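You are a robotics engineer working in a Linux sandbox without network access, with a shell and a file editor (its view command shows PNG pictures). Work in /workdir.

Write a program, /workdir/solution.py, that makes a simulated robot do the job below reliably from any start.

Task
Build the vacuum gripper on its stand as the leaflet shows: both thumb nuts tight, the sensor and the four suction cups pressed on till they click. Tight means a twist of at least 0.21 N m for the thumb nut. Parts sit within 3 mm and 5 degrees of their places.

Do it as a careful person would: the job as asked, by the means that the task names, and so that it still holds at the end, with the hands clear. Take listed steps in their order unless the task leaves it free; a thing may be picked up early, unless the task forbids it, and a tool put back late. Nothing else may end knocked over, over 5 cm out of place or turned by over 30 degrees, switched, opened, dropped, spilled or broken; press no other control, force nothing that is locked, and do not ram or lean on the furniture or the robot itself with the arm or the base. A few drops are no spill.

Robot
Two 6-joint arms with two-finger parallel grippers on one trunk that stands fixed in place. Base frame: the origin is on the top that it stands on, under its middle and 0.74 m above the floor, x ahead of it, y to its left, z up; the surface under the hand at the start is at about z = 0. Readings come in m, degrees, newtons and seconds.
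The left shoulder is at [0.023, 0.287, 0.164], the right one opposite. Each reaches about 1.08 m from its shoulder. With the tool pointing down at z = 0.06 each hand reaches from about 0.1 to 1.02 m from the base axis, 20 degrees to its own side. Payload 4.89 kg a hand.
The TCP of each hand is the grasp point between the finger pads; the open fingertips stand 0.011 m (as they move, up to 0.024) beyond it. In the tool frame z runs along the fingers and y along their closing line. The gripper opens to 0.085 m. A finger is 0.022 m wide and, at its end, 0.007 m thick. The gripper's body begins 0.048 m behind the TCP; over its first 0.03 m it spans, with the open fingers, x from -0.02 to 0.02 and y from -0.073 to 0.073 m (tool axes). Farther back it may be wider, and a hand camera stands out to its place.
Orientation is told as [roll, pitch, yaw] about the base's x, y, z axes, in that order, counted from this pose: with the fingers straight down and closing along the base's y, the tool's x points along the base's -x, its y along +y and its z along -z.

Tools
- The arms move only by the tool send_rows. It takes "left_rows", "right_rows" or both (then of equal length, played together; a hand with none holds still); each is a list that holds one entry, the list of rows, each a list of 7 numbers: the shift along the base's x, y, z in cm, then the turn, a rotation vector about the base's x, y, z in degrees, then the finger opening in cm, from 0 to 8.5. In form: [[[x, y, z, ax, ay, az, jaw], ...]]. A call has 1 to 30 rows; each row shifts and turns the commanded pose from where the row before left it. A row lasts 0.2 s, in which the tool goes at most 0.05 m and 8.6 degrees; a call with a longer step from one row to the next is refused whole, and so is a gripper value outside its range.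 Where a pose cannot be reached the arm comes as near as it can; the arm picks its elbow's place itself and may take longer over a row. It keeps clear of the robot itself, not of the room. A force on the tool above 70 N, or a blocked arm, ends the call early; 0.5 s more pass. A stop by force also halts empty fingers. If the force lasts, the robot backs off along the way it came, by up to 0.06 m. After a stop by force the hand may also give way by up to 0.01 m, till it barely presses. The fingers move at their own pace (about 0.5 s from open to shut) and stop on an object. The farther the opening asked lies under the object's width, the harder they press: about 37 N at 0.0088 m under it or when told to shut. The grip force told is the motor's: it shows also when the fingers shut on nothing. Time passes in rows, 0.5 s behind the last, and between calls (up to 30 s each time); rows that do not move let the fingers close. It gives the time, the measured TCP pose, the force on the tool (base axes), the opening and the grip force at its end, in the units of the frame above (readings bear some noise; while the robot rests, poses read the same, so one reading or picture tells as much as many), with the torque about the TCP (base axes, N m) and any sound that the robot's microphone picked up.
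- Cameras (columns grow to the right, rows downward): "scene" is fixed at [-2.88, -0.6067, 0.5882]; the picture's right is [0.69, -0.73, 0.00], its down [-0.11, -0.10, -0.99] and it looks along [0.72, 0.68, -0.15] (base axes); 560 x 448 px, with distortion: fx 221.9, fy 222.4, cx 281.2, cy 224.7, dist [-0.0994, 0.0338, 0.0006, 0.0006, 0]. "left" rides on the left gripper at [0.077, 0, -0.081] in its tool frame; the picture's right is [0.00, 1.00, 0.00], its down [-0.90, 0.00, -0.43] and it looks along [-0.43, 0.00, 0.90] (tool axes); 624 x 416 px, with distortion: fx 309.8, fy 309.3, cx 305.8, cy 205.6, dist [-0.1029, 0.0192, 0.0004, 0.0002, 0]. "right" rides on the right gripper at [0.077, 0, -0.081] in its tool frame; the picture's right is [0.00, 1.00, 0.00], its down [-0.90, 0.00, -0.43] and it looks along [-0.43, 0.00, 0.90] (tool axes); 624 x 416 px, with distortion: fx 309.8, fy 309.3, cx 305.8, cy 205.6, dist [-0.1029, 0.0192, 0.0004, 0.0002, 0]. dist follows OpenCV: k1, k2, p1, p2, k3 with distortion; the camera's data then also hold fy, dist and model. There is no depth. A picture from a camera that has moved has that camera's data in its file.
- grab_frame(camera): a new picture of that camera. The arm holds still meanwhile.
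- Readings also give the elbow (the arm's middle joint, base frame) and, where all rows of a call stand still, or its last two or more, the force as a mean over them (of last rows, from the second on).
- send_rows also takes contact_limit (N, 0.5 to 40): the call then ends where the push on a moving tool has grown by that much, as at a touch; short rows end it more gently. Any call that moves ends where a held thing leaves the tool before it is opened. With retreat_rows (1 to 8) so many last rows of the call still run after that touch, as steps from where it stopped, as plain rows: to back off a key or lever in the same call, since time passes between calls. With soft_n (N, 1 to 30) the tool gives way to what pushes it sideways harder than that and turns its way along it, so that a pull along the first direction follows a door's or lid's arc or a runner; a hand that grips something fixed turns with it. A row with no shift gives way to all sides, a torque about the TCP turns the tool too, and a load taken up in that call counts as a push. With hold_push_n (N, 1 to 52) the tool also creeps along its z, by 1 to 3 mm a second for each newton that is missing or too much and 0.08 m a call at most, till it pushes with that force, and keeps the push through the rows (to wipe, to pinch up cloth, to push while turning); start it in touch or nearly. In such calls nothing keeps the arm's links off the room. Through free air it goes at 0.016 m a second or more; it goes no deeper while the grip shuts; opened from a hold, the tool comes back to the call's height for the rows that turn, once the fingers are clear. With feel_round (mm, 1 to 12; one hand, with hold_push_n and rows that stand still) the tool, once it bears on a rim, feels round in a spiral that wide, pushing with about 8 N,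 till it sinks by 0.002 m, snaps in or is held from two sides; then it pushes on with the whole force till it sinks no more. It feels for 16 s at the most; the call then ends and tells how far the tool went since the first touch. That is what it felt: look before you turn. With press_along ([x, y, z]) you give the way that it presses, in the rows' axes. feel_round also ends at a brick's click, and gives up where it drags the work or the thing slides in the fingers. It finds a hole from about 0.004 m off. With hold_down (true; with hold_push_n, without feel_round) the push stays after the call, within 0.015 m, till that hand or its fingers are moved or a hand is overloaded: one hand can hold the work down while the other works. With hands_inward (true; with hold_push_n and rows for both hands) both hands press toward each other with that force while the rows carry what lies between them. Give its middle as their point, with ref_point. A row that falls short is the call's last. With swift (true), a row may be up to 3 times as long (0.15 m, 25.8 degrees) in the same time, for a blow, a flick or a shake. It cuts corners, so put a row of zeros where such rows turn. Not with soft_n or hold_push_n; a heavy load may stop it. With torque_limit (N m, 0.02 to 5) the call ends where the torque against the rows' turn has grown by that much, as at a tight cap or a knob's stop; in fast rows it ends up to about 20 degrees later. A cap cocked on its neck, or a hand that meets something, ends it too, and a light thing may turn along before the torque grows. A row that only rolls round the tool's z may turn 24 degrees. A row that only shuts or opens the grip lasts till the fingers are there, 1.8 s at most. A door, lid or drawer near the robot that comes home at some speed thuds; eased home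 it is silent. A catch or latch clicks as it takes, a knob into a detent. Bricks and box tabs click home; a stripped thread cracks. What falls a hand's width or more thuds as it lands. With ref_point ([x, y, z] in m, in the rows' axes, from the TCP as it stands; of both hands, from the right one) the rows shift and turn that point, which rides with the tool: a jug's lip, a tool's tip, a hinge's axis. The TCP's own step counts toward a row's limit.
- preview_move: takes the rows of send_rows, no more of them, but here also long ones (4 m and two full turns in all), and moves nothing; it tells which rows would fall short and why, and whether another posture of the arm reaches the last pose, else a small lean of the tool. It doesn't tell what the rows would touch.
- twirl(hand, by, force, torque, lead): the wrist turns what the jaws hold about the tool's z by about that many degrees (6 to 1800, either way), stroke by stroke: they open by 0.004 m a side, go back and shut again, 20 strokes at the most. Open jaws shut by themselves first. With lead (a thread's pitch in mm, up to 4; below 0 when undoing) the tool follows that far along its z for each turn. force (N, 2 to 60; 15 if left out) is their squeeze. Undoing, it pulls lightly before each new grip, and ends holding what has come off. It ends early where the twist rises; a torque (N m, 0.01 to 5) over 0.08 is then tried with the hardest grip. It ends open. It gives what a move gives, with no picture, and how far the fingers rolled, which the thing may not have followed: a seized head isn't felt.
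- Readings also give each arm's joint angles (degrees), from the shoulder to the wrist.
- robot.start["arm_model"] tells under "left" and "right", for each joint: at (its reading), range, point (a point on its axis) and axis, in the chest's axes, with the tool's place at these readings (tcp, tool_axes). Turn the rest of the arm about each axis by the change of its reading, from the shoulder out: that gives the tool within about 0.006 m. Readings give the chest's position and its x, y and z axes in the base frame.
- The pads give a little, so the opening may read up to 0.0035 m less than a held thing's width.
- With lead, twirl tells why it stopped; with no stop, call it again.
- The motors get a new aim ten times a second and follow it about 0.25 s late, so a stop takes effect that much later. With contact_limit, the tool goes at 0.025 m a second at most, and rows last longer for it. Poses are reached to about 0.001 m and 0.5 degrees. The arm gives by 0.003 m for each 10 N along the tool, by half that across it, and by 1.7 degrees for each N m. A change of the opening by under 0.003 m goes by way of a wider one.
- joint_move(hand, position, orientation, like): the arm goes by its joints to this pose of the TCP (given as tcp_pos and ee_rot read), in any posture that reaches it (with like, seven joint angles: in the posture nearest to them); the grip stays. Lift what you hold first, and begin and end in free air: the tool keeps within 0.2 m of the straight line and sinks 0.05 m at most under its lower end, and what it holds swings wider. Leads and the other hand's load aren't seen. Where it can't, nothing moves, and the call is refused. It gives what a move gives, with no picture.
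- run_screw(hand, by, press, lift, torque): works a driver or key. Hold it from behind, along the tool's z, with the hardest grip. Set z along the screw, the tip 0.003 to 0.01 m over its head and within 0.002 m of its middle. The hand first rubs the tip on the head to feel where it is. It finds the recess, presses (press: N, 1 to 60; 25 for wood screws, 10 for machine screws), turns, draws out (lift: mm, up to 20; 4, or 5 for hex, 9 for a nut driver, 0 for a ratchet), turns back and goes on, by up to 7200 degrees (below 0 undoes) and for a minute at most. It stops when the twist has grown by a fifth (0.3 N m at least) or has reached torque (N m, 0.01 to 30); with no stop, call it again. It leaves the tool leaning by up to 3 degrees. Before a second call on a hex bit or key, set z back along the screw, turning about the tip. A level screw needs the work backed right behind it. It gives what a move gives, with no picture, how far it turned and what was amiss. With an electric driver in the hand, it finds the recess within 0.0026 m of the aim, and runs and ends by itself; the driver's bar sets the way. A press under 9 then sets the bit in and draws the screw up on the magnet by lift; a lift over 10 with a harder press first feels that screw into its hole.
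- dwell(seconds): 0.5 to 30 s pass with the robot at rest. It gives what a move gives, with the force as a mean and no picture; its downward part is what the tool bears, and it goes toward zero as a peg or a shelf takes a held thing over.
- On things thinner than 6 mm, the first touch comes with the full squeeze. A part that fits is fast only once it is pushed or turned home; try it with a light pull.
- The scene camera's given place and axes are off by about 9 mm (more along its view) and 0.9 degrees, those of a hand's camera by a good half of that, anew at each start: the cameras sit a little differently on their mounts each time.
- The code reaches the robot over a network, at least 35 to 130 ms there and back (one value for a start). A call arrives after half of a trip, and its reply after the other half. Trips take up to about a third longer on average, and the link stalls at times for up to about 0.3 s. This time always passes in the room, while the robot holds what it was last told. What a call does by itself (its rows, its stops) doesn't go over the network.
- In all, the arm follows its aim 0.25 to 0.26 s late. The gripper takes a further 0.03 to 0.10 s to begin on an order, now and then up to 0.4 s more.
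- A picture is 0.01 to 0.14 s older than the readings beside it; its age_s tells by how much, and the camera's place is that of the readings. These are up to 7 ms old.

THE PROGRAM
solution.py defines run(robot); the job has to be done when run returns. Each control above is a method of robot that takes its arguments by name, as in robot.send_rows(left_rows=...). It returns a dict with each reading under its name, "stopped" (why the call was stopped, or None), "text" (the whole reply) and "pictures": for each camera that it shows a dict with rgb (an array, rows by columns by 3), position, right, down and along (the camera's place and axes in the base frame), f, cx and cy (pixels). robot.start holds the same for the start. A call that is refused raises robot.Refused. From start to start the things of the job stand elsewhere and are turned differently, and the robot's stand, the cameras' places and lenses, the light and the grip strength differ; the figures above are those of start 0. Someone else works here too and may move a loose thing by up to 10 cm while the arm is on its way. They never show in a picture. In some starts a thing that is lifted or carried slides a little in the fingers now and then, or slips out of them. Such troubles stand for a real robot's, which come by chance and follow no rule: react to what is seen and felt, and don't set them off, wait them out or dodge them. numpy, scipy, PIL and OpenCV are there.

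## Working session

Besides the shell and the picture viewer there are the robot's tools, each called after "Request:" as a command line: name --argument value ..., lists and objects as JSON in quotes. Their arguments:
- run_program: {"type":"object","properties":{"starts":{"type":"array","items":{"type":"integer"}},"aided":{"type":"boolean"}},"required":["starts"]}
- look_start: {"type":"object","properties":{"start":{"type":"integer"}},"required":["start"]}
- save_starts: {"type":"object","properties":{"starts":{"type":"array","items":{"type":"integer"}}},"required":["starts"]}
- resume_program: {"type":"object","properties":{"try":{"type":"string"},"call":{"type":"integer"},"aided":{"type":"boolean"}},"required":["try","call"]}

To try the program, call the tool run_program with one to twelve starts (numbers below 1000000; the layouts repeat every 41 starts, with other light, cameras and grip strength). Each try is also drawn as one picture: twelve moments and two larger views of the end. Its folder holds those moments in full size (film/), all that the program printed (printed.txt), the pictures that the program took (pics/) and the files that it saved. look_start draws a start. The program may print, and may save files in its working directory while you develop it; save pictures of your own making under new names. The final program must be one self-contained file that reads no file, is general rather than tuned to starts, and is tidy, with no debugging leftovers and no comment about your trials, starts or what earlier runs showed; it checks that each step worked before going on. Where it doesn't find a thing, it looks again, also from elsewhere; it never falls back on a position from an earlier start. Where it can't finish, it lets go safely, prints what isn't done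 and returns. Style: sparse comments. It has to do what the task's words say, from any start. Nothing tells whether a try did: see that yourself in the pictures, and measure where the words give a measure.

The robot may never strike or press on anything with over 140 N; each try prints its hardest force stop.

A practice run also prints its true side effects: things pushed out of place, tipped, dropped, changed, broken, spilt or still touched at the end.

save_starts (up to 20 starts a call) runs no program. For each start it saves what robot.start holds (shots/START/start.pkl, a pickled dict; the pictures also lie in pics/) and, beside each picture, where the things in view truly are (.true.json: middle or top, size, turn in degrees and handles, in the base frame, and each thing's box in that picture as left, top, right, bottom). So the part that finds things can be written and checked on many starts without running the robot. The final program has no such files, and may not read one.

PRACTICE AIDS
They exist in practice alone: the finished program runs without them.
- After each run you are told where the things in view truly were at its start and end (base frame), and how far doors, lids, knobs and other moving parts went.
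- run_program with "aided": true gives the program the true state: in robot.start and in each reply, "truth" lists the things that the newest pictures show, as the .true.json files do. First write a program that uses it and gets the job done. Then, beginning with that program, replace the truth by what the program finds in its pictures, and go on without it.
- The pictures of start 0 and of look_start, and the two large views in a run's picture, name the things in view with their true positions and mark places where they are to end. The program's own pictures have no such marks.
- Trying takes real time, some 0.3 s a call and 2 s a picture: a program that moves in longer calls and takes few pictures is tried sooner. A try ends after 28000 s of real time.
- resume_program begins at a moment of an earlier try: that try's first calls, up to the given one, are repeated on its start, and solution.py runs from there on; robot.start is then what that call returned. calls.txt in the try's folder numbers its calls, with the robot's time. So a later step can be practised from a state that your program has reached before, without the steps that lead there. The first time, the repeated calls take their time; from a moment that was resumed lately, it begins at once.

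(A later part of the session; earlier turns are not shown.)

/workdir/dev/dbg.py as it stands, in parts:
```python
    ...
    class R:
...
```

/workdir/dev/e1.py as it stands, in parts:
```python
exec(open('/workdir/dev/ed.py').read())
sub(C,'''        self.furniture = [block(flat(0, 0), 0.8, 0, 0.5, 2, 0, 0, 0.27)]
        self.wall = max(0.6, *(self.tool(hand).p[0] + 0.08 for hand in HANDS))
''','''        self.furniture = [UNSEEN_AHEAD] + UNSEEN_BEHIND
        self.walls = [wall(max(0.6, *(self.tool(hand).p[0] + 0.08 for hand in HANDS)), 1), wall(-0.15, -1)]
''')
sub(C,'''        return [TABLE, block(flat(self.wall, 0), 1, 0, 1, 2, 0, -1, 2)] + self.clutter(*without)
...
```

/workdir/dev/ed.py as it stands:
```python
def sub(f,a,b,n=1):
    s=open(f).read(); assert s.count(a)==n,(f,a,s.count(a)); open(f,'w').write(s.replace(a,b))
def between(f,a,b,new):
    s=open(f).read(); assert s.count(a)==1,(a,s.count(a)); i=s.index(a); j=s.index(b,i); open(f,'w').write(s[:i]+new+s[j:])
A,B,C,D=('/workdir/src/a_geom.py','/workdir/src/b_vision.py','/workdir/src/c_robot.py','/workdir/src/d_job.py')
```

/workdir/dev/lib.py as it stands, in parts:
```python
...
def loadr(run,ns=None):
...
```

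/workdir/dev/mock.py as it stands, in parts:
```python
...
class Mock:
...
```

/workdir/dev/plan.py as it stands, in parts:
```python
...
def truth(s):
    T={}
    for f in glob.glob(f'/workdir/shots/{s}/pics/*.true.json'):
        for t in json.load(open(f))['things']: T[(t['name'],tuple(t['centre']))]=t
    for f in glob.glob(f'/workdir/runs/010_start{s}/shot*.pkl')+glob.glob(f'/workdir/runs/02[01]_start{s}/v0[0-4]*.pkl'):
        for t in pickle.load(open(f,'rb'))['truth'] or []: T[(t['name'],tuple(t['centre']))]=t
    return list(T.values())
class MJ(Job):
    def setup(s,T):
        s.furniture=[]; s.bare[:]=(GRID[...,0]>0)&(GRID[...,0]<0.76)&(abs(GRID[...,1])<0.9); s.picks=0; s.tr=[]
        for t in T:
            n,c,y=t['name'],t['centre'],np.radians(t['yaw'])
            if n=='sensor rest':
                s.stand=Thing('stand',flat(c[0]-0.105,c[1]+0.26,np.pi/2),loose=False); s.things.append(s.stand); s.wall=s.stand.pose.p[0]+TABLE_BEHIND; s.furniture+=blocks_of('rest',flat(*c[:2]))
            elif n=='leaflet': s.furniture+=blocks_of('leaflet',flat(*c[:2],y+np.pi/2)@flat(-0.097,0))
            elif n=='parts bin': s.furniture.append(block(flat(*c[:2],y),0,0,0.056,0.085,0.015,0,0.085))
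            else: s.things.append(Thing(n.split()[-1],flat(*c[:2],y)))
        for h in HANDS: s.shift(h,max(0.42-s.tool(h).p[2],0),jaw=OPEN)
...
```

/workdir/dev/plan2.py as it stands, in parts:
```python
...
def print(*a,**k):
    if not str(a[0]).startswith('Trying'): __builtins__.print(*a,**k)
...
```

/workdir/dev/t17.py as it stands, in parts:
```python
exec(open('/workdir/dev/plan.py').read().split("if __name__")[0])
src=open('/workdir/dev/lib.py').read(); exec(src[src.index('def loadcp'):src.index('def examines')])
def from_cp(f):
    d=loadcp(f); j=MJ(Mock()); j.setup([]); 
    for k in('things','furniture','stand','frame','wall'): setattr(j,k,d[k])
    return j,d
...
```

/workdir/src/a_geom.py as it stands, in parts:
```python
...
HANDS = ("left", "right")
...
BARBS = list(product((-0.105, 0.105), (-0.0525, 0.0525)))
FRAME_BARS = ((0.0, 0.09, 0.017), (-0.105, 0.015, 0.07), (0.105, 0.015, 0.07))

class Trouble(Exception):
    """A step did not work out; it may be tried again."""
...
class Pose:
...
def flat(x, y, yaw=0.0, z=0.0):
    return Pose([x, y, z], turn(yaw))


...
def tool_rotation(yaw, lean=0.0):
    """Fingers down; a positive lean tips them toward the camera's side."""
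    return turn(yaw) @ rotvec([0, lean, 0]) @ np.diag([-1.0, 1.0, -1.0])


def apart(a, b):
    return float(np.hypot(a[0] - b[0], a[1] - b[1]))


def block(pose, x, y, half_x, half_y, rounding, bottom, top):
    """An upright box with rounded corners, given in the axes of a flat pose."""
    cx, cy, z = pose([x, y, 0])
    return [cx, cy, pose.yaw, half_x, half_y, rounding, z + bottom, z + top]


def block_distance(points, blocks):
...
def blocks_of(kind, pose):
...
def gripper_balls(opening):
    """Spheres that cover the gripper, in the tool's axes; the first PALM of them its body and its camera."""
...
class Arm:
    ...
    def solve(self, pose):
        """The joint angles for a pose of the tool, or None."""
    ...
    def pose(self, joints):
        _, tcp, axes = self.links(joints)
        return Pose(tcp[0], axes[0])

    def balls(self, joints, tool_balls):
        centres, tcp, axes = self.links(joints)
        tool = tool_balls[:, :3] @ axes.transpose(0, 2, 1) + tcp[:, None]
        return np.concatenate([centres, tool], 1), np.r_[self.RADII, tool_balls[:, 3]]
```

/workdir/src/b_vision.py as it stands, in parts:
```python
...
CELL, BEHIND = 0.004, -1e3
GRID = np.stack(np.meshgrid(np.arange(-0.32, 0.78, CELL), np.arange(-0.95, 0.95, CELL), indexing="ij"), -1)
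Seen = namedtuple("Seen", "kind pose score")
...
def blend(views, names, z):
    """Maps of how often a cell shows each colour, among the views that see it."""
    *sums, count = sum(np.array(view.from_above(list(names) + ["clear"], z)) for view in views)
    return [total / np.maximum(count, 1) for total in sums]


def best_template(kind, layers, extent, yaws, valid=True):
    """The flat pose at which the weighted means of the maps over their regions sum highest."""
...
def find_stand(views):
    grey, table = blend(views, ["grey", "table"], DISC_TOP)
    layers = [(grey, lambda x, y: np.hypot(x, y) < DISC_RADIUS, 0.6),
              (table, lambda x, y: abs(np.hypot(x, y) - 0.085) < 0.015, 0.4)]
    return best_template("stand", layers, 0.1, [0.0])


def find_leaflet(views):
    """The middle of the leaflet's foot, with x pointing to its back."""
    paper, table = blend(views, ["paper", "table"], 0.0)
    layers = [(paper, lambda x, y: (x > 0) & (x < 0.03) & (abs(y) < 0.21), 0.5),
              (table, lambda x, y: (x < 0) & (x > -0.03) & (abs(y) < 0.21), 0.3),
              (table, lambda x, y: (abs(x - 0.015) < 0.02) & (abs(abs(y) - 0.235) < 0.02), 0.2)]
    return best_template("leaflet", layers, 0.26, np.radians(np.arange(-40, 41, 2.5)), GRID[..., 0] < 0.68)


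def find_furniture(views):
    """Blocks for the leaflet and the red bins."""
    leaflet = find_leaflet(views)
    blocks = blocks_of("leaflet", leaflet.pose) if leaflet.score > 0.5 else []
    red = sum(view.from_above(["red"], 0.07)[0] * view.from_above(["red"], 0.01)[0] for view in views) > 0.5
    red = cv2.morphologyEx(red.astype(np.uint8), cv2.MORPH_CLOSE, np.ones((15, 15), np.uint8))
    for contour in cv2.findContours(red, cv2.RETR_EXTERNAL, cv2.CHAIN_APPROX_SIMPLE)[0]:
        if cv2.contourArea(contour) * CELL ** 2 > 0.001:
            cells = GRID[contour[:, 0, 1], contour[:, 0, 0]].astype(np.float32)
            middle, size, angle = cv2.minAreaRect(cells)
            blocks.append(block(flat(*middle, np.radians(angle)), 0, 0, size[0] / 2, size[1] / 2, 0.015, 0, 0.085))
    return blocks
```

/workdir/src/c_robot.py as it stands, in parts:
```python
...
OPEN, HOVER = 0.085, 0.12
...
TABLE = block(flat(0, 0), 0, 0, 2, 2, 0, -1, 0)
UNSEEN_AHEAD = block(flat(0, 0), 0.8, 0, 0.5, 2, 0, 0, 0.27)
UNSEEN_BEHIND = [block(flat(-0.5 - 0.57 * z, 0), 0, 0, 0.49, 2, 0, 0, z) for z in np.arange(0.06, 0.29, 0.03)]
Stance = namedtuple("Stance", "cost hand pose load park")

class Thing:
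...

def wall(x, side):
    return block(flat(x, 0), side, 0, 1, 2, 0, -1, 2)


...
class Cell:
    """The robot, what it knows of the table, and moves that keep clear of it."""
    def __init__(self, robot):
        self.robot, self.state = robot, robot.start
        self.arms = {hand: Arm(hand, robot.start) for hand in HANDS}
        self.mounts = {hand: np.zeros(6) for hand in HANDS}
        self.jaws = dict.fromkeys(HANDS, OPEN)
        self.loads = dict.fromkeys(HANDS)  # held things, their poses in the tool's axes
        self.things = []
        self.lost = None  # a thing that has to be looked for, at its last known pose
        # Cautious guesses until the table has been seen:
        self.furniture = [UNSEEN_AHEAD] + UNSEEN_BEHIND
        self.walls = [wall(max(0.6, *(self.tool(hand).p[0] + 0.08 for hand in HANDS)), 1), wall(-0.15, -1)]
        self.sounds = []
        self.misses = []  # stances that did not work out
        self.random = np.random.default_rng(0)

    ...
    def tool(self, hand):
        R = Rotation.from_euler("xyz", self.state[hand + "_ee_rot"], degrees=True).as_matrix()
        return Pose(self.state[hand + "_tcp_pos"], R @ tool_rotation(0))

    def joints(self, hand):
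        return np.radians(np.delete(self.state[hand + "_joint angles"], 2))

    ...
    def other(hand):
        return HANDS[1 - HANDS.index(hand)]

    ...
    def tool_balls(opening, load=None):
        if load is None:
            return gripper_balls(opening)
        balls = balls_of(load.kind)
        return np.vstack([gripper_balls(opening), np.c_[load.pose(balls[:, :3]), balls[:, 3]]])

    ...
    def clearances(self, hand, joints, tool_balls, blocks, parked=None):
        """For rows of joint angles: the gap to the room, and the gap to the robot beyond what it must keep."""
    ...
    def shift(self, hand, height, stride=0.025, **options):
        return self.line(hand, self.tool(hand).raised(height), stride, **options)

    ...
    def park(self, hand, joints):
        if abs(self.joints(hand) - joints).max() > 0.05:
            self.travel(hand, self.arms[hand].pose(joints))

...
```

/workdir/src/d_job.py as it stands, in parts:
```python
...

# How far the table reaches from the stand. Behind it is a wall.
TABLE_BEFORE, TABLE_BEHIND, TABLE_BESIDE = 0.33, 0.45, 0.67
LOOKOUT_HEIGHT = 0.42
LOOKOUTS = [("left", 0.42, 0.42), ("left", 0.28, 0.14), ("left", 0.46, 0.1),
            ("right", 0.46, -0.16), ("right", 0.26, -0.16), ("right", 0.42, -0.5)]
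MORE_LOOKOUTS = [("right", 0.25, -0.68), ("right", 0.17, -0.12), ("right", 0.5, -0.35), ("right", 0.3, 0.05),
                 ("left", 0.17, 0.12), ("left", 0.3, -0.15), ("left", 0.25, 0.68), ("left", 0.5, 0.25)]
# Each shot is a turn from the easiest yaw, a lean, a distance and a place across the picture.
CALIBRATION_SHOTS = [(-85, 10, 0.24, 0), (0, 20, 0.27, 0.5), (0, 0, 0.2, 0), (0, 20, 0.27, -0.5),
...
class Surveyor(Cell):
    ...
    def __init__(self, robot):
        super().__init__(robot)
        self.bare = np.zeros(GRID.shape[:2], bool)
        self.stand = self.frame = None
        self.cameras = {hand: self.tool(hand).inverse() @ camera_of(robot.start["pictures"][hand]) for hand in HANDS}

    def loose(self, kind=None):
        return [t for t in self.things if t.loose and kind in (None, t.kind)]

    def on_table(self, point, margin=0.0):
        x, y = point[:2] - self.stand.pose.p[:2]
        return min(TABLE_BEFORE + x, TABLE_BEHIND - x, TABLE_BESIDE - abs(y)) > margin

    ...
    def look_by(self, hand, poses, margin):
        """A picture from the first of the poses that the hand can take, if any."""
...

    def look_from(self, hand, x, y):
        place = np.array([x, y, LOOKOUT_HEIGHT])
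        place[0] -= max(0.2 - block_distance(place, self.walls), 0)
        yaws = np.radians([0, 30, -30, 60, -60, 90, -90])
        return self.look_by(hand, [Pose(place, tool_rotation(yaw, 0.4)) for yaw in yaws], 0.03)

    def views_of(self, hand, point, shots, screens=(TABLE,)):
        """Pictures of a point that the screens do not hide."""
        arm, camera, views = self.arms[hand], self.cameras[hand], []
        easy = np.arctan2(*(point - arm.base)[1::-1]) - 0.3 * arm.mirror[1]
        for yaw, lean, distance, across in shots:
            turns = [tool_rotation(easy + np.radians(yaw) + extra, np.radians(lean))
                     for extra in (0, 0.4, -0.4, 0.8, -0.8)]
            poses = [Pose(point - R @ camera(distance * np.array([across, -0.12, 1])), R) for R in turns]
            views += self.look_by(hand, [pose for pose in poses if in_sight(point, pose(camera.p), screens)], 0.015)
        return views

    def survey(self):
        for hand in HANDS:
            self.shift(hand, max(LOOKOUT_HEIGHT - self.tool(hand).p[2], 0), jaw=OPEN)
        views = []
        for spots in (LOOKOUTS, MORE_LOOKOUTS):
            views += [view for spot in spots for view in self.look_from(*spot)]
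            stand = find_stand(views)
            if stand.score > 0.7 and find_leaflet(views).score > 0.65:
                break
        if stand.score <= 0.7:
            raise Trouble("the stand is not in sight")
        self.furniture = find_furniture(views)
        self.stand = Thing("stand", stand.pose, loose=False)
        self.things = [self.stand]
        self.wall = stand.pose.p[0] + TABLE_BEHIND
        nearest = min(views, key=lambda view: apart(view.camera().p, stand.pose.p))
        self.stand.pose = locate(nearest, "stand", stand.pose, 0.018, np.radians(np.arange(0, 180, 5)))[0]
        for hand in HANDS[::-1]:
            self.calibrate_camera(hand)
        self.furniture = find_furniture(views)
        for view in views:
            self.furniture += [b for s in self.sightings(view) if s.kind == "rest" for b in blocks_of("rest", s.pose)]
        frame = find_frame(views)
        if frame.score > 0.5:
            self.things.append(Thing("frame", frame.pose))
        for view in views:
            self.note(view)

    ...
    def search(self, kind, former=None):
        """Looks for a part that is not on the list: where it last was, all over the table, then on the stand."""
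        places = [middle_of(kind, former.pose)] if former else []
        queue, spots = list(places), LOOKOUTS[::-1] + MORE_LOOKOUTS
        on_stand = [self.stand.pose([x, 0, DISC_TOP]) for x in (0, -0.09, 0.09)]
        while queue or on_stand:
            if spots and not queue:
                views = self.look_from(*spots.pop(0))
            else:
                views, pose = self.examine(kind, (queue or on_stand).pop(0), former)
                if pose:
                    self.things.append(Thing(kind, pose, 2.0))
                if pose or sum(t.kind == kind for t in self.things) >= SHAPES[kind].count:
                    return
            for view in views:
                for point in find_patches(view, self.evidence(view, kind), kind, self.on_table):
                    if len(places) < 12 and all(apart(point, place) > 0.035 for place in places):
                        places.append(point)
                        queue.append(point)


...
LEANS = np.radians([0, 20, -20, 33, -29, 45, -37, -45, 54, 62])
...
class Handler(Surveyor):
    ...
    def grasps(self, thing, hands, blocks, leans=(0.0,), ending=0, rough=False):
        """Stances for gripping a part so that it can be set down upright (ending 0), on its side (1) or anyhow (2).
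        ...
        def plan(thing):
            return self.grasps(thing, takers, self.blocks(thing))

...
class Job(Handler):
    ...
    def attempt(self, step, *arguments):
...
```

```bash
cd /workdir && cat dev/lib.py; python3 - <<'E'
import cv2,glob,numpy as np
f=[x for x in sorted(glob.glob('runs/037_start30/pics/*.png')) if '000_' not in x]
print(f)
ims=[cv2.resize(cv2.imread(x),(416,277)) for x in f]
ims+=[0*ims[0]]*(-len(ims)%4)
cv2.imwrite('pics/m.png',np.vstack([np.hstack(ims[i:i+4]) for i in range(0,len(ims),4)]))
E
```

```text
import pickle,glob,json,time
exec(open('/workdir/src/a_geom.py').read()+open('/workdir/src/b_vision.py').read())
np.set_printoptions(precision=4,suppress=True,linewidth=200)
S0=pickle.load(open('/workdir/shots/0/start.pkl','rb'))
ARMS={h:Arm(h,S0) for h in HANDS}
def jq(st,h): return np.radians(np.delete(st[h+'_joint angles'],2))
def rballs(st):
    b=[ARMS[h].balls(jq(st,h),gripper_balls(max(st[h+'_gripper_width'],0))) for h in HANDS]
    return np.vstack([x[0][0] for x in b]+[MAST[:,:3]]),np.concatenate([x[1] for x in b]+[MAST[:,3]])
def loadv(run,mounts=None):
    mounts=mounts or {h:np.zeros(6) for h in HANDS}; out=[]
    for f in sorted(glob.glob(f'/workdir/runs/{run}/shot*.pkl')):
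        d=pickle.load(open(f,'rb')); h=d['hand']; v=View(d['pictures'][h],mounts[h],rballs(d['state'])); v.hand=h; v.truth=d.get('truth'); v.state=d['state']; out.append(v)
    return out
def paint(v):
    im=v.rgb.astype(np.uint8).copy(); c=v.colours
    o=np.zeros_like(im)
    for n,col in(('table',(60,90,120)),('grey',(150,150,150)),('paper',(255,255,255)),('green',(0,255,0)),('orange',(255,160,0)),('red',(255,0,0)),('blue',(0,0,255))): o[c[n]>0.5]=col
    o[c['clear']<0.5]=im[c['clear']<0.5]//2+np.array([60,0,60],np.uint8)
    return o[...,::-1].copy()
def draw(v,kind,pose,half=40,sc=5):
    X,px,_=v.edge_lines(kind,pose); c=px.mean(0)
    M=np.array([[sc,0,-sc*(c[0]-half)],[0,sc,-sc*(c[1]-half)]]); im=cv2.warpAffine(v.rgb[...,::-1].astype(np.uint8),M,(int(2*half*sc),)*2,flags=cv2.INTER_CUBIC)
    for q in px: cv2.circle(im,tuple(np.round(M@[*q,1]).astype(int).tolist()),1,(255,0,255),-1)
    return im[::-1,::-1].copy()
def sheet(ims,cols,f='/workdir/pics/m.png'):
    ims=list(ims); ims+=[np.zeros_like(ims[0])]*(-len(ims)%cols)
    cv2.imwrite(f,np.vstack([np.hstack(ims[i:i+cols]) for i in range(0,len(ims),cols)]))
def loadr(run,ns=None):
    out=[]
    pics=sorted((p for p in glob.glob(f'/workdir/runs/{run}/pics/*.png') if '/000_' not in p),key=lambda p:int(p.split('/')[-1].split('_')[0])); fs=sorted(glob.glob(f'/workdir/runs/{run}/v*.pkl'))
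    for f,png in zip(fs,pics[-len(fs):]):
        n=int(f[-7:-4])
        if ns is not None and n not in ns: continue
        d=pickle.load(open(f,'rb')); h=d['hand']
        pic=dict(d['pic'],rgb=cv2.imread(png)[...,::-1])
        v=View(pic,d['mount'],rballs(d['state'])); v.hand=h; v.truth=d['truth']; v.state=d['state']; v.n=n; v.load=d['load'] and (d['load'][0],Pose(*d['load'][1:]))
        v.tool=Pose(v.state[h+'_tcp_pos'],Rotation.from_euler('xyz',v.state[h+'_ee_rot'],degrees=True).as_matrix()@tool_rotation(0)); out.append(v)
    return out
def loadcp(f):
    d,left=pickle.load(open(f,'rb')); seen={}
    class T: pass
    def dec(o):
        if isinstance(o,tuple):
            if o[0]=='Pose': return Pose(o[1],o[2])
            if o[0]=='tuple': return tuple(dec(v) for v in o[1])
            if o[1] not in seen:
                t=T(); t.__dict__.update(dec(o[2])); seen[o[1]]=t
            return seen[o[1]]
        if isinstance(o,dict): return {k:dec(v) for k,v in o.items()}
        if isinstance(o,list): return [dec(v) for v in o]
        return o
    return dec(d)
def examines(run):
    import re
    cps=sorted(int(f[-7:-4]) for f in glob.glob(f'/workdir/runs/{run}/cp*.pkl')); ns=sorted(int(f[-7:-4]) for f in glob.glob(f'/workdir/runs/{run}/v*.pkl'))
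    for l in open(f'/workdir/runs/{run}/log.txt'):
        m=re.match(r'\[(\d+)\] examine (\w+) \[([^\]]*)\] (\d+)',l)
        if m:
            n=int(m[1]); k=int(m[4]); i=ns.index(n)
            yield n,m[2],np.array(m[3].split(),float),ns[i-k+1:i+1],loadcp(f'/workdir/runs/{run}/cp{max(c for c in cps if c<n):03d}.pkl')
['runs/037_start30/pics/007_left.png', 'runs/037_start30/pics/011_left.png', 'runs/037_start30/pics/016_right.png', 'runs/037_start30/pics/020_right.png', 'runs/037_start30/pics/024_right.png', 'runs/037_start30/pics/028_right.png', 'runs/037_start30/pics/033_left.png', 'runs/037_start30/pics/037_left.png', 'runs/037_start30/pics/040_left.png', 'runs/037_start30/pics/044_left.png', 'runs/037_start30/pics/047_left.png', 'runs/037_start30/pics/053_right.png', 'runs/037_start30/pics/056_right.png', 'runs/037_start30/pics/060_right.png']
```

View /workdir/pics/m.png

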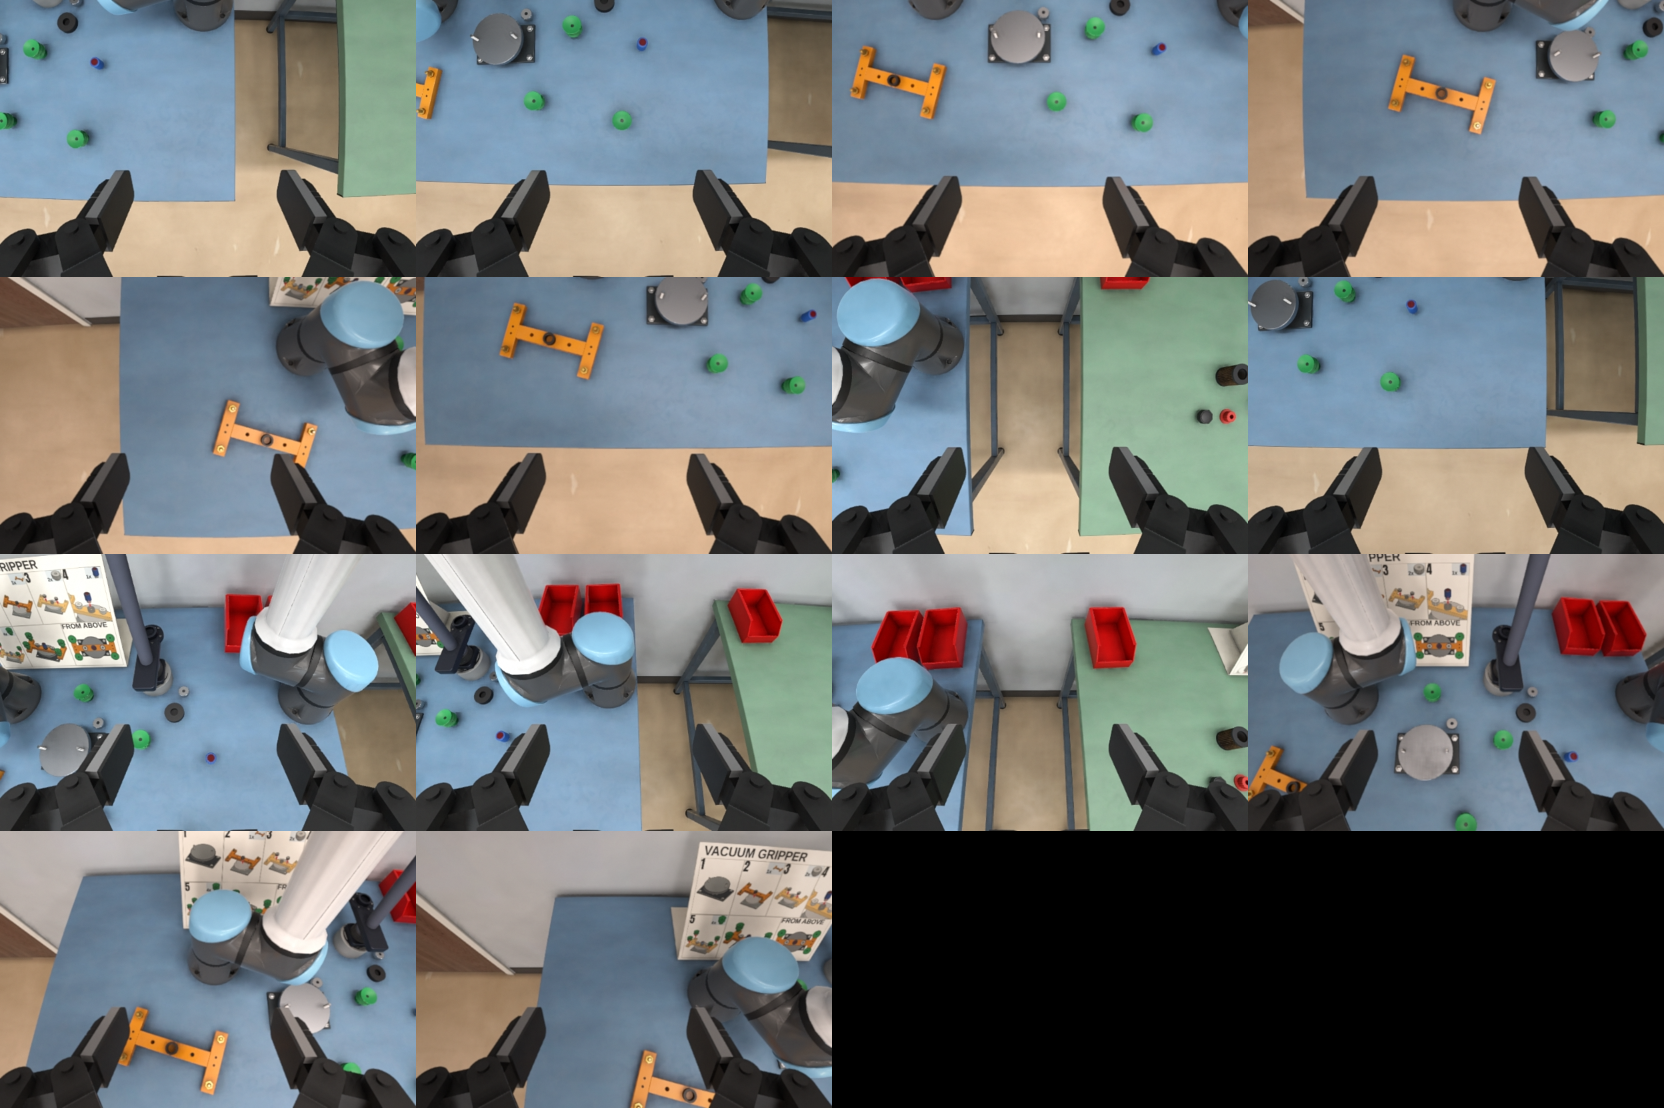

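```bash
cd /workdir && cat > dev/e2.py <<'E'
exec(open('/workdir/dev/ed.py').read())
between(B,'def find_leaflet(views):','    red = sum(','''def find_bench(views, stand):
    """The table's axes: from the stand toward the wall, which may be ahead of the robot or behind it."""
    table, = blend(views, ["table"], 0.0)
    x, y = np.moveaxis(GRID - stand.p[:2], -1, 0)
    ahead = table[(x > TABLE_BEFORE + 0.03) & (x < TABLE_BEHIND - 0.03) & (abs(y) < TABLE_BESIDE)].mean()
    return flat(*stand.p[:2], 0 if ahead > 0.12 else np.pi)


def find_leaflet(views, bench):
    """The middle of the leaflet's foot, with x pointing to its back."""
    paper, table = blend(views, ["paper", "table"], 0.0)
    layers = [(paper, lambda x, y: (x > 0) & (x < 0.03) & (abs(y) < 0.21), 0.5),
              (table, lambda x, y: (x < 0) & (x > -0.03) & (abs(y) < 0.21), 0.3),
              (table, lambda x, y: (abs(x - 0.015) < 0.02) & (abs(abs(y) - 0.235) < 0.02), 0.2)]
    depth = (GRID - bench.p[:2]) @ bench.R[:2, 0]
    yaws = bench.yaw + np.radians(np.arange(-40, 41, 2.5))
    return best_template("leaflet", layers, 0.26, yaws, (depth > 0) & (depth < TABLE_BEHIND - 0.065))


def find_furniture(views, bench):
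    """Blocks for the leaflet and the red bins."""
    blocks = blocks_of("leaflet", find_leaflet(views, bench).pose)
''')
sub(B,"np.arange(-0.32, 0.78, CELL)","np.arange(-0.32, 0.86, CELL)")
sub(D,'''# How far the table reaches from the stand. Behind it is a wall.
TABLE_BEFORE, TABLE_BEHIND, TABLE_BESIDE = 0.33, 0.45, 0.67
''','')
sub(A,'''FRAME_BARS = (''','''# How far the table reaches from the stand. Behind it is a wall.
TABLE_BEFORE, TABLE_BEHIND, TABLE_BESIDE = 0.33, 0.45, 0.67
FRAME_BARS = (''')
E
python3 dev/e2.py; cat > dev/u5.py <<'E'
exec(open('/workdir/dev/lib.py').read())
import sys
for run in sys.argv[1:]:
    V=loadr(run); 
    if '037' not in run: V=V[:6]
    W=V[:4] if '037' in run else V
    st=find_stand(W); table,=blend(W,['table'],0.0); x,y=np.moveaxis(GRID-st.pose.p[:2],-1,0)
    ahead=table[(x>TABLE_BEFORE+0.03)&(x<TABLE_BEHIND-0.03)&(abs(y)<TABLE_BESIDE)].mean()
    b=find_bench(W,st.pose); L=find_leaflet(V,b)
    T=[t for v in V for t in v.truth or [] if t['name']=='leaflet'][:1]
    print(run,len(V),st.pose.p[:2],round(st.score,2),'ahead',round(ahead,2),'leaflet',L.pose([0.097,0,0])[:2],round(np.degrees(L.pose.yaw)),round(L.score,2),[(t['centre'][:2],t['yaw']+90) for t in T])
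    if run=='037_start30':
        for ids in([8,11],[8,11,13],[8,11,12,13],[8,9,10,11,12,13]):
            U=V[:4]+[V[i] for i in ids]; L=find_leaflet(U,b); print('  ',ids,L.pose([0.097,0,0])[:2],round(np.degrees(L.pose.yaw)),round(L.score,2),np.array(find_furniture(U,b)[8:]).round(2).tolist())
        p,t=blend(U,['paper','table'],0.0); cv2.imwrite('pics/m.png',cv2.resize(np.dstack([t,p,p])*255,None,fx=2,fy=2))
E
python3 dev/u5.py 037_start30 037_start2{0,1,2,3,4,5,7,8,9} 037_start31 033_start1{4,5,8,9} 029_start{12,17,8,13}
```

```text
037_start30 14 [ 0.208 -0.198] 0.92 ahead 0.07 leaflet [-0.145 -0.302] 180 0.75 []
   [8, 11] [-0.1489 -0.1782] -178 0.61 [[-0.24, 0.83, 1.11, 0.01, 0.04, 0.02, 0.0, 0.08], [-0.18, 0.33, 1.57, 0.13, 0.09, 0.02, 0.0, 0.08]]
   [8, 11, 13] [-0.145 -0.302] 180 0.75 [[-0.24, 0.83, 1.11, 0.01, 0.04, 0.02, 0.0, 0.08], [-0.18, 0.33, 1.57, 0.13, 0.09, 0.02, 0.0, 0.08]]
   [8, 11, 12, 13] [-0.145 -0.302] 180 0.75 [[-0.24, 0.83, 1.11, 0.01, 0.04, 0.02, 0.0, 0.08], [-0.18, 0.32, 1.57, 0.13, 0.09, 0.02, 0.0, 0.08]]
   [8, 9, 10, 11, 12, 13] [-0.145 -0.302] 180 0.75 [[-0.18, 0.89, -0.0, 0.09, 0.06, 0.02, 0.0, 0.08], [-0.18, 0.32, 1.57, 0.13, 0.09, 0.02, 0.0, 0.08]]
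037_start20 4 [0.292 0.002] 0.91 ahead 0.4 leaflet [ 0.6286 -0.0895] 5 0.86 [([0.633, -0.083], 6.0)]
037_start21 4 [0.244 0.158] 0.91 ahead 0.33 leaflet [0.597 0.106] 0 0.84 [([0.602, 0.105], 1.0)]
037_start22 4 [0.244 0.002] 0.9 ahead 0.41 leaflet [0.5555 0.1172] -10 0.78 [([0.561, 0.113], -9.0)]
037_start23 4 [0.3   0.054] 0.9 ahead 0.42 leaflet [0.669 0.006] 0 0.88 [([0.666, 0.007], 1.0)]
037_start24 4 [0.296 0.102] 0.87 ahead 0.35 leaflet [0.6446 0.0255] -5 0.85 [([0.647, 0.02], -6.0)]
037_start25 4 [0.292 0.05 ] 0.91 ahead 0.39 leaflet [0.5966 0.1135] -5 0.81 [([0.603, 0.117], -4.0)]
037_start27 4 [ 0.292 -0.002] 0.9 ahead 0.4 leaflet [0.601 0.082] 0 0.84 [([0.608, 0.079], 1.0)]
037_start28 4 [0.292 0.142] 0.94 ahead 0.35 leaflet [0.6449 0.1378] -2 0.81 [([0.649, 0.136], -3.0)]
037_start29 4 [ 0.292 -0.098] 0.93 ahead 0.45 leaflet [ 0.649 -0.014] 0 0.92 [([0.654, -0.016], 1.0)]
037_start31 4 [0.292 0.154] 0.91 ahead 0.32 leaflet [0.6282 0.2093] -7 0.85 [([0.633, 0.202], -7.0)]
033_start14 6 [0.3  0.05] 0.92 ahead 0.4 leaflet [0.6482 0.1053] -7 0.85 [([0.642, 0.099], -8.0)]
033_start15 6 [0.296 0.098] 0.92 ahead 0.37 leaflet [0.6195 0.0428] 10 0.86 [([0.621, 0.044], 10.0)]
033_start18 6 [0.296 0.098] 0.93 ahead 0.39 leaflet [0.5569 0.0782] 2 0.85 [([0.558, 0.079], 3.0)]
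033_start19 6 [0.292 0.146] 0.91 ahead 0.38 leaflet [0.6406 0.2145] 5 0.84 [([0.646, 0.213], 3.0)]
029_start12 6 [ 0.152 -0.01 ] 0.88 ahead 0.45 leaflet [0.413 0.11 ] 0 0.8 [([0.415, 0.116], 0.0)]
029_start17 6 [0.24  0.102] 0.92 ahead 0.34 leaflet [ 0.5166 -0.0065] -5 0.8 [([0.524, -0.009], -5.0)]
029_start8 6 [ 0.292 -0.098] 0.93 ahead 0.46 leaflet [ 0.665 -0.058] 0 0.93 [([0.666, -0.056], -2.0)]
029_start13 6 [0.304 0.198] 0.88 ahead 0.28 leaflet [0.6147 0.271 ] 12 0.79 [([0.612, 0.276], 10.0)][ WARN:0@12.350] global loadsave.cpp:1063 imwrite_ Unsupported depth image for selected encoder is fallbacked to CV_8U.
```

View /workdir/pics/m.png

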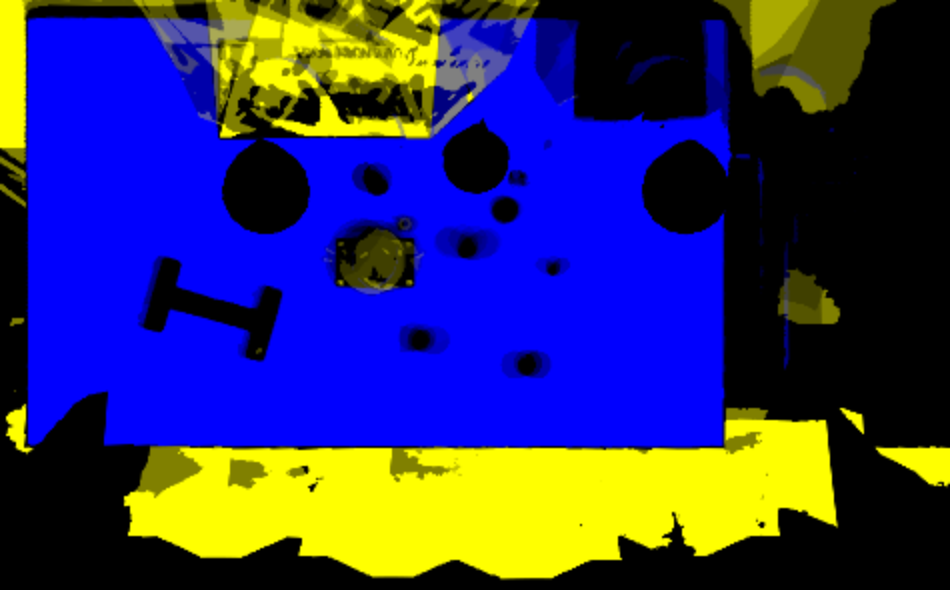

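```bash
cd /workdir && cat > dev/e3.py <<'E'
exec(open('/workdir/dev/ed.py').read())
sub(A,'''# How far the table reaches from the stand. Behind it is a wall.
TABLE_BEFORE, TABLE_BEHIND, TABLE_BESIDE = 0.33, 0.45, 0.67
''','''# How far the table reaches from the stand, less a margin. Behind it is a wall.
TABLE_BEFORE, TABLE_BEHIND, TABLE_BESIDE = 0.33, 0.45, 0.67
''')
sub(B,"(x > TABLE_BEFORE + 0.03) & (x < TABLE_BEHIND - 0.03) &","(x > TABLE_BEFORE + 0.06) & (x < TABLE_BEHIND + 0.01) &")
sub(B,'''    """Blocks for the leaflet and the red bins."""
    blocks = blocks_of("leaflet", find_leaflet(views, bench).pose)
''','''    """Blocks for the leaflet, wider where its ends are in doubt, and for the red bins."""
    leaflet = find_leaflet(views, bench)
    blocks = [b for y in ([0] if leaflet.score > 0.68 else [-0.13, 0.13])
              for b in blocks_of("leaflet", leaflet.pose @ flat(0, y))]
''')
between(C,'UNSEEN_AHEAD =','Stance =','')
sub(C,'''def wall(x, side):
    return block(flat(x, 0), side, 0, 1, 2, 0, -1, 2)
''','''def wall(pose, distance):
    return block(pose, distance + 1, 0, 1, 2, 0, -1, 2)
''')
between(C,'        self.furniture = [UNSEEN_AHEAD]','        self.sounds','''        self.furniture = [block(flat(0, 0), 0.8, 0, 0.5, 2, 0, 0, 0.27)]
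        self.furniture += [b for y in (-0.4, 0, 0.4) for b in blocks_of("leaflet", flat(-0.045, y, np.pi))]
        self.walls = [wall(flat(0, 0), max(0.6, *(self.tool(hand).p[0] + 0.08 for hand in HANDS))),
                      wall(flat(0, 0, np.pi), 0.15)]
''')
sub(D,'''        self.stand = self.frame = None
''','''        self.bench = self.stand = self.frame = None
''')
sub(D,'''        x, y = point[:2] - self.stand.pose.p[:2]
''','''        x, y = (point[:2] - self.bench.p[:2]) @ self.bench.R[:2, :2]
''')
between(D,'    def look_from(','    def views_of','''    def look_from(self, hand, x, y, lean=0.4):
        place = np.array([x, y, LOOKOUT_HEIGHT])
        place[0] -= max(0.2 - block_distance(place, self.walls), 0)
        yaws = np.radians([0, 30, -30, 60, -60, 90, -90])
        return self.look_by(hand, [Pose(place, tool_rotation(yaw, lean)) for yaw in yaws], 0.03)

    def look_round(self, spots):
        return [view for spot in spots for view in self.look_from(*spot)]

''')
between(D,'''        views = []
        for spots in (LOOKOUTS''','        nearest = min(views','''        views = self.look_round(LOOKOUTS)
        if find_stand(views).score < 0.7:
            views += self.look_round(MORE_LOOKOUTS)
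        stand = find_stand(views)
        if stand.score < 0.7:
            raise Trouble("the stand is not in sight")
        self.bench = find_bench(views, stand.pose)
        self.walls = [wall(self.bench, TABLE_BEHIND)]
        for spots in (REAR_LOOKOUTS, MORE_LOOKOUTS):
            if find_leaflet(views, self.bench).score < 0.68 or spots is REAR_LOOKOUTS and self.bench.yaw:
                views += self.look_round(spots)
        if find_leaflet(views, self.bench).score < 0.5:
            raise Trouble("the leaflet is not in sight")
        self.furniture = find_furniture(views, self.bench)
        self.stand = Thing("stand", stand.pose, loose=False)
        self.things = [self.stand]
''')
sub(D,"self.furniture = find_furniture(views)\n","self.furniture = find_furniture(views, self.bench)\n")
sub(D,'''# Each shot is''','''REAR_LOOKOUTS = [("right", 0.2, -0.68, 0.85), ("right", 0.25, -0.14, 0.85),
                 ("left", 0.25, 0.14, 0.85), ("left", 0.2, 0.68, 0.85)]
# Each shot is''')
sub(D,"LOOKOUTS[::-1] + MORE_LOOKOUTS\n","LOOKOUTS[::-1] + MORE_LOOKOUTS + REAR_LOOKOUTS\n")
E
python3 dev/e3.py
python3 - <<'E'
exec(open('/workdir/dev/ed.py').read())
P='/workdir/dev/plan.py'
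sub(P,"glob.glob(f'/workdir/runs/02[01]_start{s}/v0[0-4]*.pkl'):","glob.glob(f'/workdir/runs/02[01]_start{s}/v0[0-4]*.pkl')+glob.glob(f'/workdir/runs/037_start{s}/v*.pkl'):")
sub(P,"    return list(T.values())","""    if str(s)=='30': T['L']=dict(name='leaflet',centre=[-0.144,-0.303],yaw=90.); T['r']=dict(name='sensor rest',centre=[0.1,0.06],yaw=90.); T['b']=dict(name='parts bin',centre=[-0.175,0.26],yaw=90.); T['b2']=dict(name='parts bin',centre=[-0.175,0.4],yaw=90.); T={k:t for k,t in T.items() if isinstance(k,str) or t['name'] not in('leaflet','sensor rest','parts bin')}
    U=[]
    for t in T.values():
        if not any(u['name']==t['name'] and apart(u['centre'],t['centre'])<0.01 for u in U): U.append(t)
    return U""")
sub(P,"s.stand=Thing('stand',flat(c[0]-0.105,c[1]+0.26,np.pi/2),loose=False); s.things.append(s.stand); s.wall=s.stand.pose.p[0]+TABLE_BEHIND;","s.bench=flat(*c[:2],y+np.pi/2)@flat(-0.105,0.26); s.stand=Thing('stand',flat(*s.bench.p[:2],np.pi/2),loose=False); s.things.append(s.stand); s.walls=[wall(s.bench,TABLE_BEHIND)];")
sub('/workdir/dev/t17.py',"'frame','wall')","'frame','walls','bench')")
E
cat > dev/u6.py <<'E'
exec(open('/workdir/dev/plan.py').read().split("if __name__")[0])
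j=MJ(Mock(30))
for h in HANDS: j.shift(h,max(0.42-j.tool(h).p[2],0),jaw=OPEN)
for s in LOOKOUTS+REAR_LOOKOUTS+MORE_LOOKOUTS: print(s,len(j.look_from(*s)),round(np.degrees(j.tool(s[0]).yaw)),np.degrees(j.joints(s[0])[0]).round())
for s in range(20,32): print(s,len(truth(s)),end='; ')
E
python3 dev/u6.py; python3 dev/plan.py 24 26 30
```

```text
('left', 0.42, 0.42) 1 0 -17.0
('left', 0.28, 0.14) 0 0 -17.0
('left', 0.46, 0.1) 1 0 20.0
('right', 0.46, -0.16) 1 0 14.0
('right', 0.26, -0.16) 0 0 14.0
('right', 0.42, -0.5) 1 0 -27.0
('right', 0.2, -0.68, 0.85) 1 0 -58.0
('right', 0.25, -0.14, 0.85) 1 0 20.0
('left', 0.25, 0.14, 0.85) 1 0 20.0
('left', 0.2, 0.68, 0.85) 1 0 -58.0
('right', 0.25, -0.68) 1 0 -63.0
('right', 0.17, -0.12) 0 0 -63.0
('right', 0.5, -0.35) 1 0 -7.0
('right', 0.3, 0.05) 0 0 -7.0
('left', 0.17, 0.12) 0 55 -55.0
('left', 0.3, -0.15) 0 55 -55.0
('left', 0.25, 0.68) 1 0 -63.0
('left', 0.5, 0.25) 1 0 4.0
20 12; 21 12; 22 12; 23 11; 24 11; 25 11; 26 12; 27 12; 28 11; 29 11; 30 12; 31 11; Trying again: no free way for the left arm.
Trying again: no free way for the left arm.
24 ok picks 8 rows 994 cpu 35 ['no free way for the left arm']
Still running in the background as job /tmp/bash_jobs.1000/ac1f219e5045 (pid 4344).
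```

```bash
cd /workdir && kill -- -$(cat /tmp/bash_jobs.1000/ac1f219e5045/pid); cat > dev/u6.py <<'E'
exec(open('/workdir/dev/plan.py').read().split("if __name__")[0])
j=MJ(Mock(30))
for h in HANDS: j.shift(h,max(0.42-j.tool(h).p[2],0),jaw=OPEN)
for h,x,y,*l in LOOKOUTS+MORE_LOOKOUTS+REAR_LOOKOUTS+[('left',0.31,0.16),('right',0.31,-0.18),('left',0.33,0.16),('left',0.3,0.2)]:
    q=j.arms[h].solve(Pose([x,y,0.42],tool_rotation(0,(l or [0.4])[0])))
    C,r=j.arms[h].balls(q,gripper_balls(OPEN)); C=C[0,3:];r=r[3:]
    print(h,x,y,np.degrees(q).round(),[(round(1e3*(d:=block_distance(C,b)-r).min()),int(d.argmin())+3) for b in(j.walls[1:],j.furniture[1:])])
E
python3 dev/u6.py
```

```text
left 0.42 0.42 [-17.  -5.  82.  54.  97. -16.] [(112, 13), (99, 3)]
left 0.28 0.14 [ 23. -10.  86.  54.  81.  21.] [(25, 10), (31, 4)]
left 0.46 0.1 [20. 14. 61. 53. 82. 18.] [(99, 4), (38, 4)]
right 0.46 -0.16 [14.  9. 66. 53. 85. 13.] [(113, 4), (51, 4)]
right 0.26 -0.16 [ 22. -14.  89.  53.  82.  20.] [(2, 10), (34, 4)]
right 0.42 -0.5 [-27.  -5.  81.  56. 100. -25.] [(120, 13), (110, 3)]
right 0.25 -0.68 [-63. -16.  93.  66. 110. -61.] [(96, 13), (138, 3)]
right 0.17 -0.12 [ 34. -18.  92.  55.  77.  32.] [(-42, 10), (10, 4)]
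right 0.5 -0.35 [-7.  7. 69. 53. 93. -6.] [(157, 3), (88, 3)]
right 0.3 0.05 [41. 12. 65. 59. 75. 39.] [(53, 4), (-1, 4)]
left 0.17 0.12 [ 34. -18.  92.  55.  77.  32.] [(-42, 10), (10, 4)]
left 0.3 -0.15 [48. 25. 48. 56. 73. 46.] [(41, 4), (-11, 4)]
left 0.25 0.68 [-63. -16.  93.  66. 110. -61.] [(96, 13), (138, 3)]
left 0.5 0.25 [ 4. 10. 65. 52. 89.  4.] [(138, 4), (72, 4)]
right 0.2 -0.68 [-58. -11.  94.  51. 129. -46.] [(106, 13), (136, 3)]
right 0.25 -0.14 [20. -1. 82. 34. 75. 14.] [(91, 10), (37, 4)]
left 0.25 0.14 [20. -1. 82. 34. 75. 14.] [(91, 10), (37, 4)]
left 0.2 0.68 [-58. -11.  94.  51. 130. -46.] [(106, 13), (136, 3)]
left 0.31 0.16 [19. -9. 84. 54. 83. 18.] [(43, 10), (40, 4)]
right 0.31 -0.18 [ 16. -10.  86.  53.  84.  15.] [(38, 10), (45, 4)]
left 0.33 0.16 [18. -6. 82. 54. 83. 17.] [(61, 10), (41, 4)]
left 0.3 0.2 [ 14. -13.  88.  53.  85.  13.] [(24, 10), (51, 4)]
```

```bash
cd /workdir && python3 - <<'E'
exec(open('/workdir/dev/ed.py').read())
sub(C,"flat(-0.045, y, np.pi)","flat(-0.05, y, np.pi)")
sub(C,"wall(flat(0, 0, np.pi), 0.15)","wall(flat(0, 0, np.pi), 0.2)")
E
cat > dev/u7.py <<'E'
exec(open('/workdir/dev/plan.py').read().split("if __name__")[0])
_route=Cell.route
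def route(s,hand,goal,opening,thorough=False):
    try: return _route(s,hand,goal,opening,thorough)
    except NoWay:
        if thorough:
            print(hand,'start',np.degrees(s.joints(hand)).round(),'goal',np.degrees(goal).round(),'other',np.degrees(s.joints(s.other(hand))).round(),s.arms[hand].pose(goal).p,
              np.array(s.clearances(hand,np.array([s.joints(hand),goal]),s.tool_balls(opening,s.loads[hand]),s.blocks())).round(3).tolist())
            pickle.dump((hand,s.joints(hand),goal,s.joints(s.other(hand)),opening),open('/tmp/r.pkl','wb'))
        raise
Cell.route=route
j=MJ(Mock()); j.setup(truth(24))
j.attempt(j.mount_frame); j.attempt(j.screw_nut,-0.05)
t=j.loose('nut')[0]; print(t.pose.p)
for L in((0.0,),LEANS[:6]):
    st=j.grasps(t,HANDS,j.blocks(t),L); print([(s.hand[0],round(s.cost,1),round(np.degrees(s.pose.yaw)),180-round(np.degrees(s.pose.tilt)),round(np.degrees(s.park[0]))) for s in st[:14]])
j.attempt(j.screw_nut,0.05)
E
timeout 300 python3 dev/u7.py
```

```text
[ 0.029 -0.187  0.   ]
[('l', np.float64(-2.1), -87, 0, -55), ('l', np.float64(-2.1), -72, 0, -55), ('l', np.float64(-2.1), -102, 0, -55), ('l', np.float64(-2.1), -57, 0, -55), ('l', np.float64(-2.0), -117, 0, -55), ('l', np.float64(-2.0), -42, 0, -55), ('l', np.float64(-1.9), -132, 0, -55), ('l', np.float64(-1.9), -27, 0, -55), ('l', np.float64(-1.9), -147, 0, -55), ('l', np.float64(-1.9), -12, 0, -55), ('l', np.float64(-1.8), -162, 0, -55), ('l', np.float64(-1.8), 3, 0, -55), ('l', np.float64(-1.8), -177, 0, -55), ('l', np.float64(-1.7), 18, 0, -55)]
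[('r', np.float64(-2.9), 63, 20, -55), ('r', np.float64(-2.9), 78, 20, -55), ('r', np.float64(-2.7), 138, 20, -55), ('r', np.float64(-2.6), 153, 20, -55), ('r', np.float64(-2.6), 63, 33, -55), ('r', np.float64(-2.6), 48, 33, -55), ('r', np.float64(-2.5), 33, 33, -55), ('l', np.float64(-2.5), -147, 29, -55), ('r', np.float64(-2.4), 48, 20, -55), ('r', np.float64(-2.4), -27, 20, -55), ('r', np.float64(-2.4), 153, 33, -55), ('r', np.float64(-2.3), -42, 20, -55), ('r', np.float64(-2.3), 168, 33, -55), ('r', np.float64(-2.3), 138, 33, -55)]
left start [-55. -12.  97.  85.  90.   0.] goal [ 80.  19.  97. 116.  90.  -7.] other [-55. -12.  97.  85.  90.  -0.] [ 0.029 -0.187  0.149] [[0.1, 0.102], [0.23, 0.015]]
Trying again: no free way for the left arm.
```

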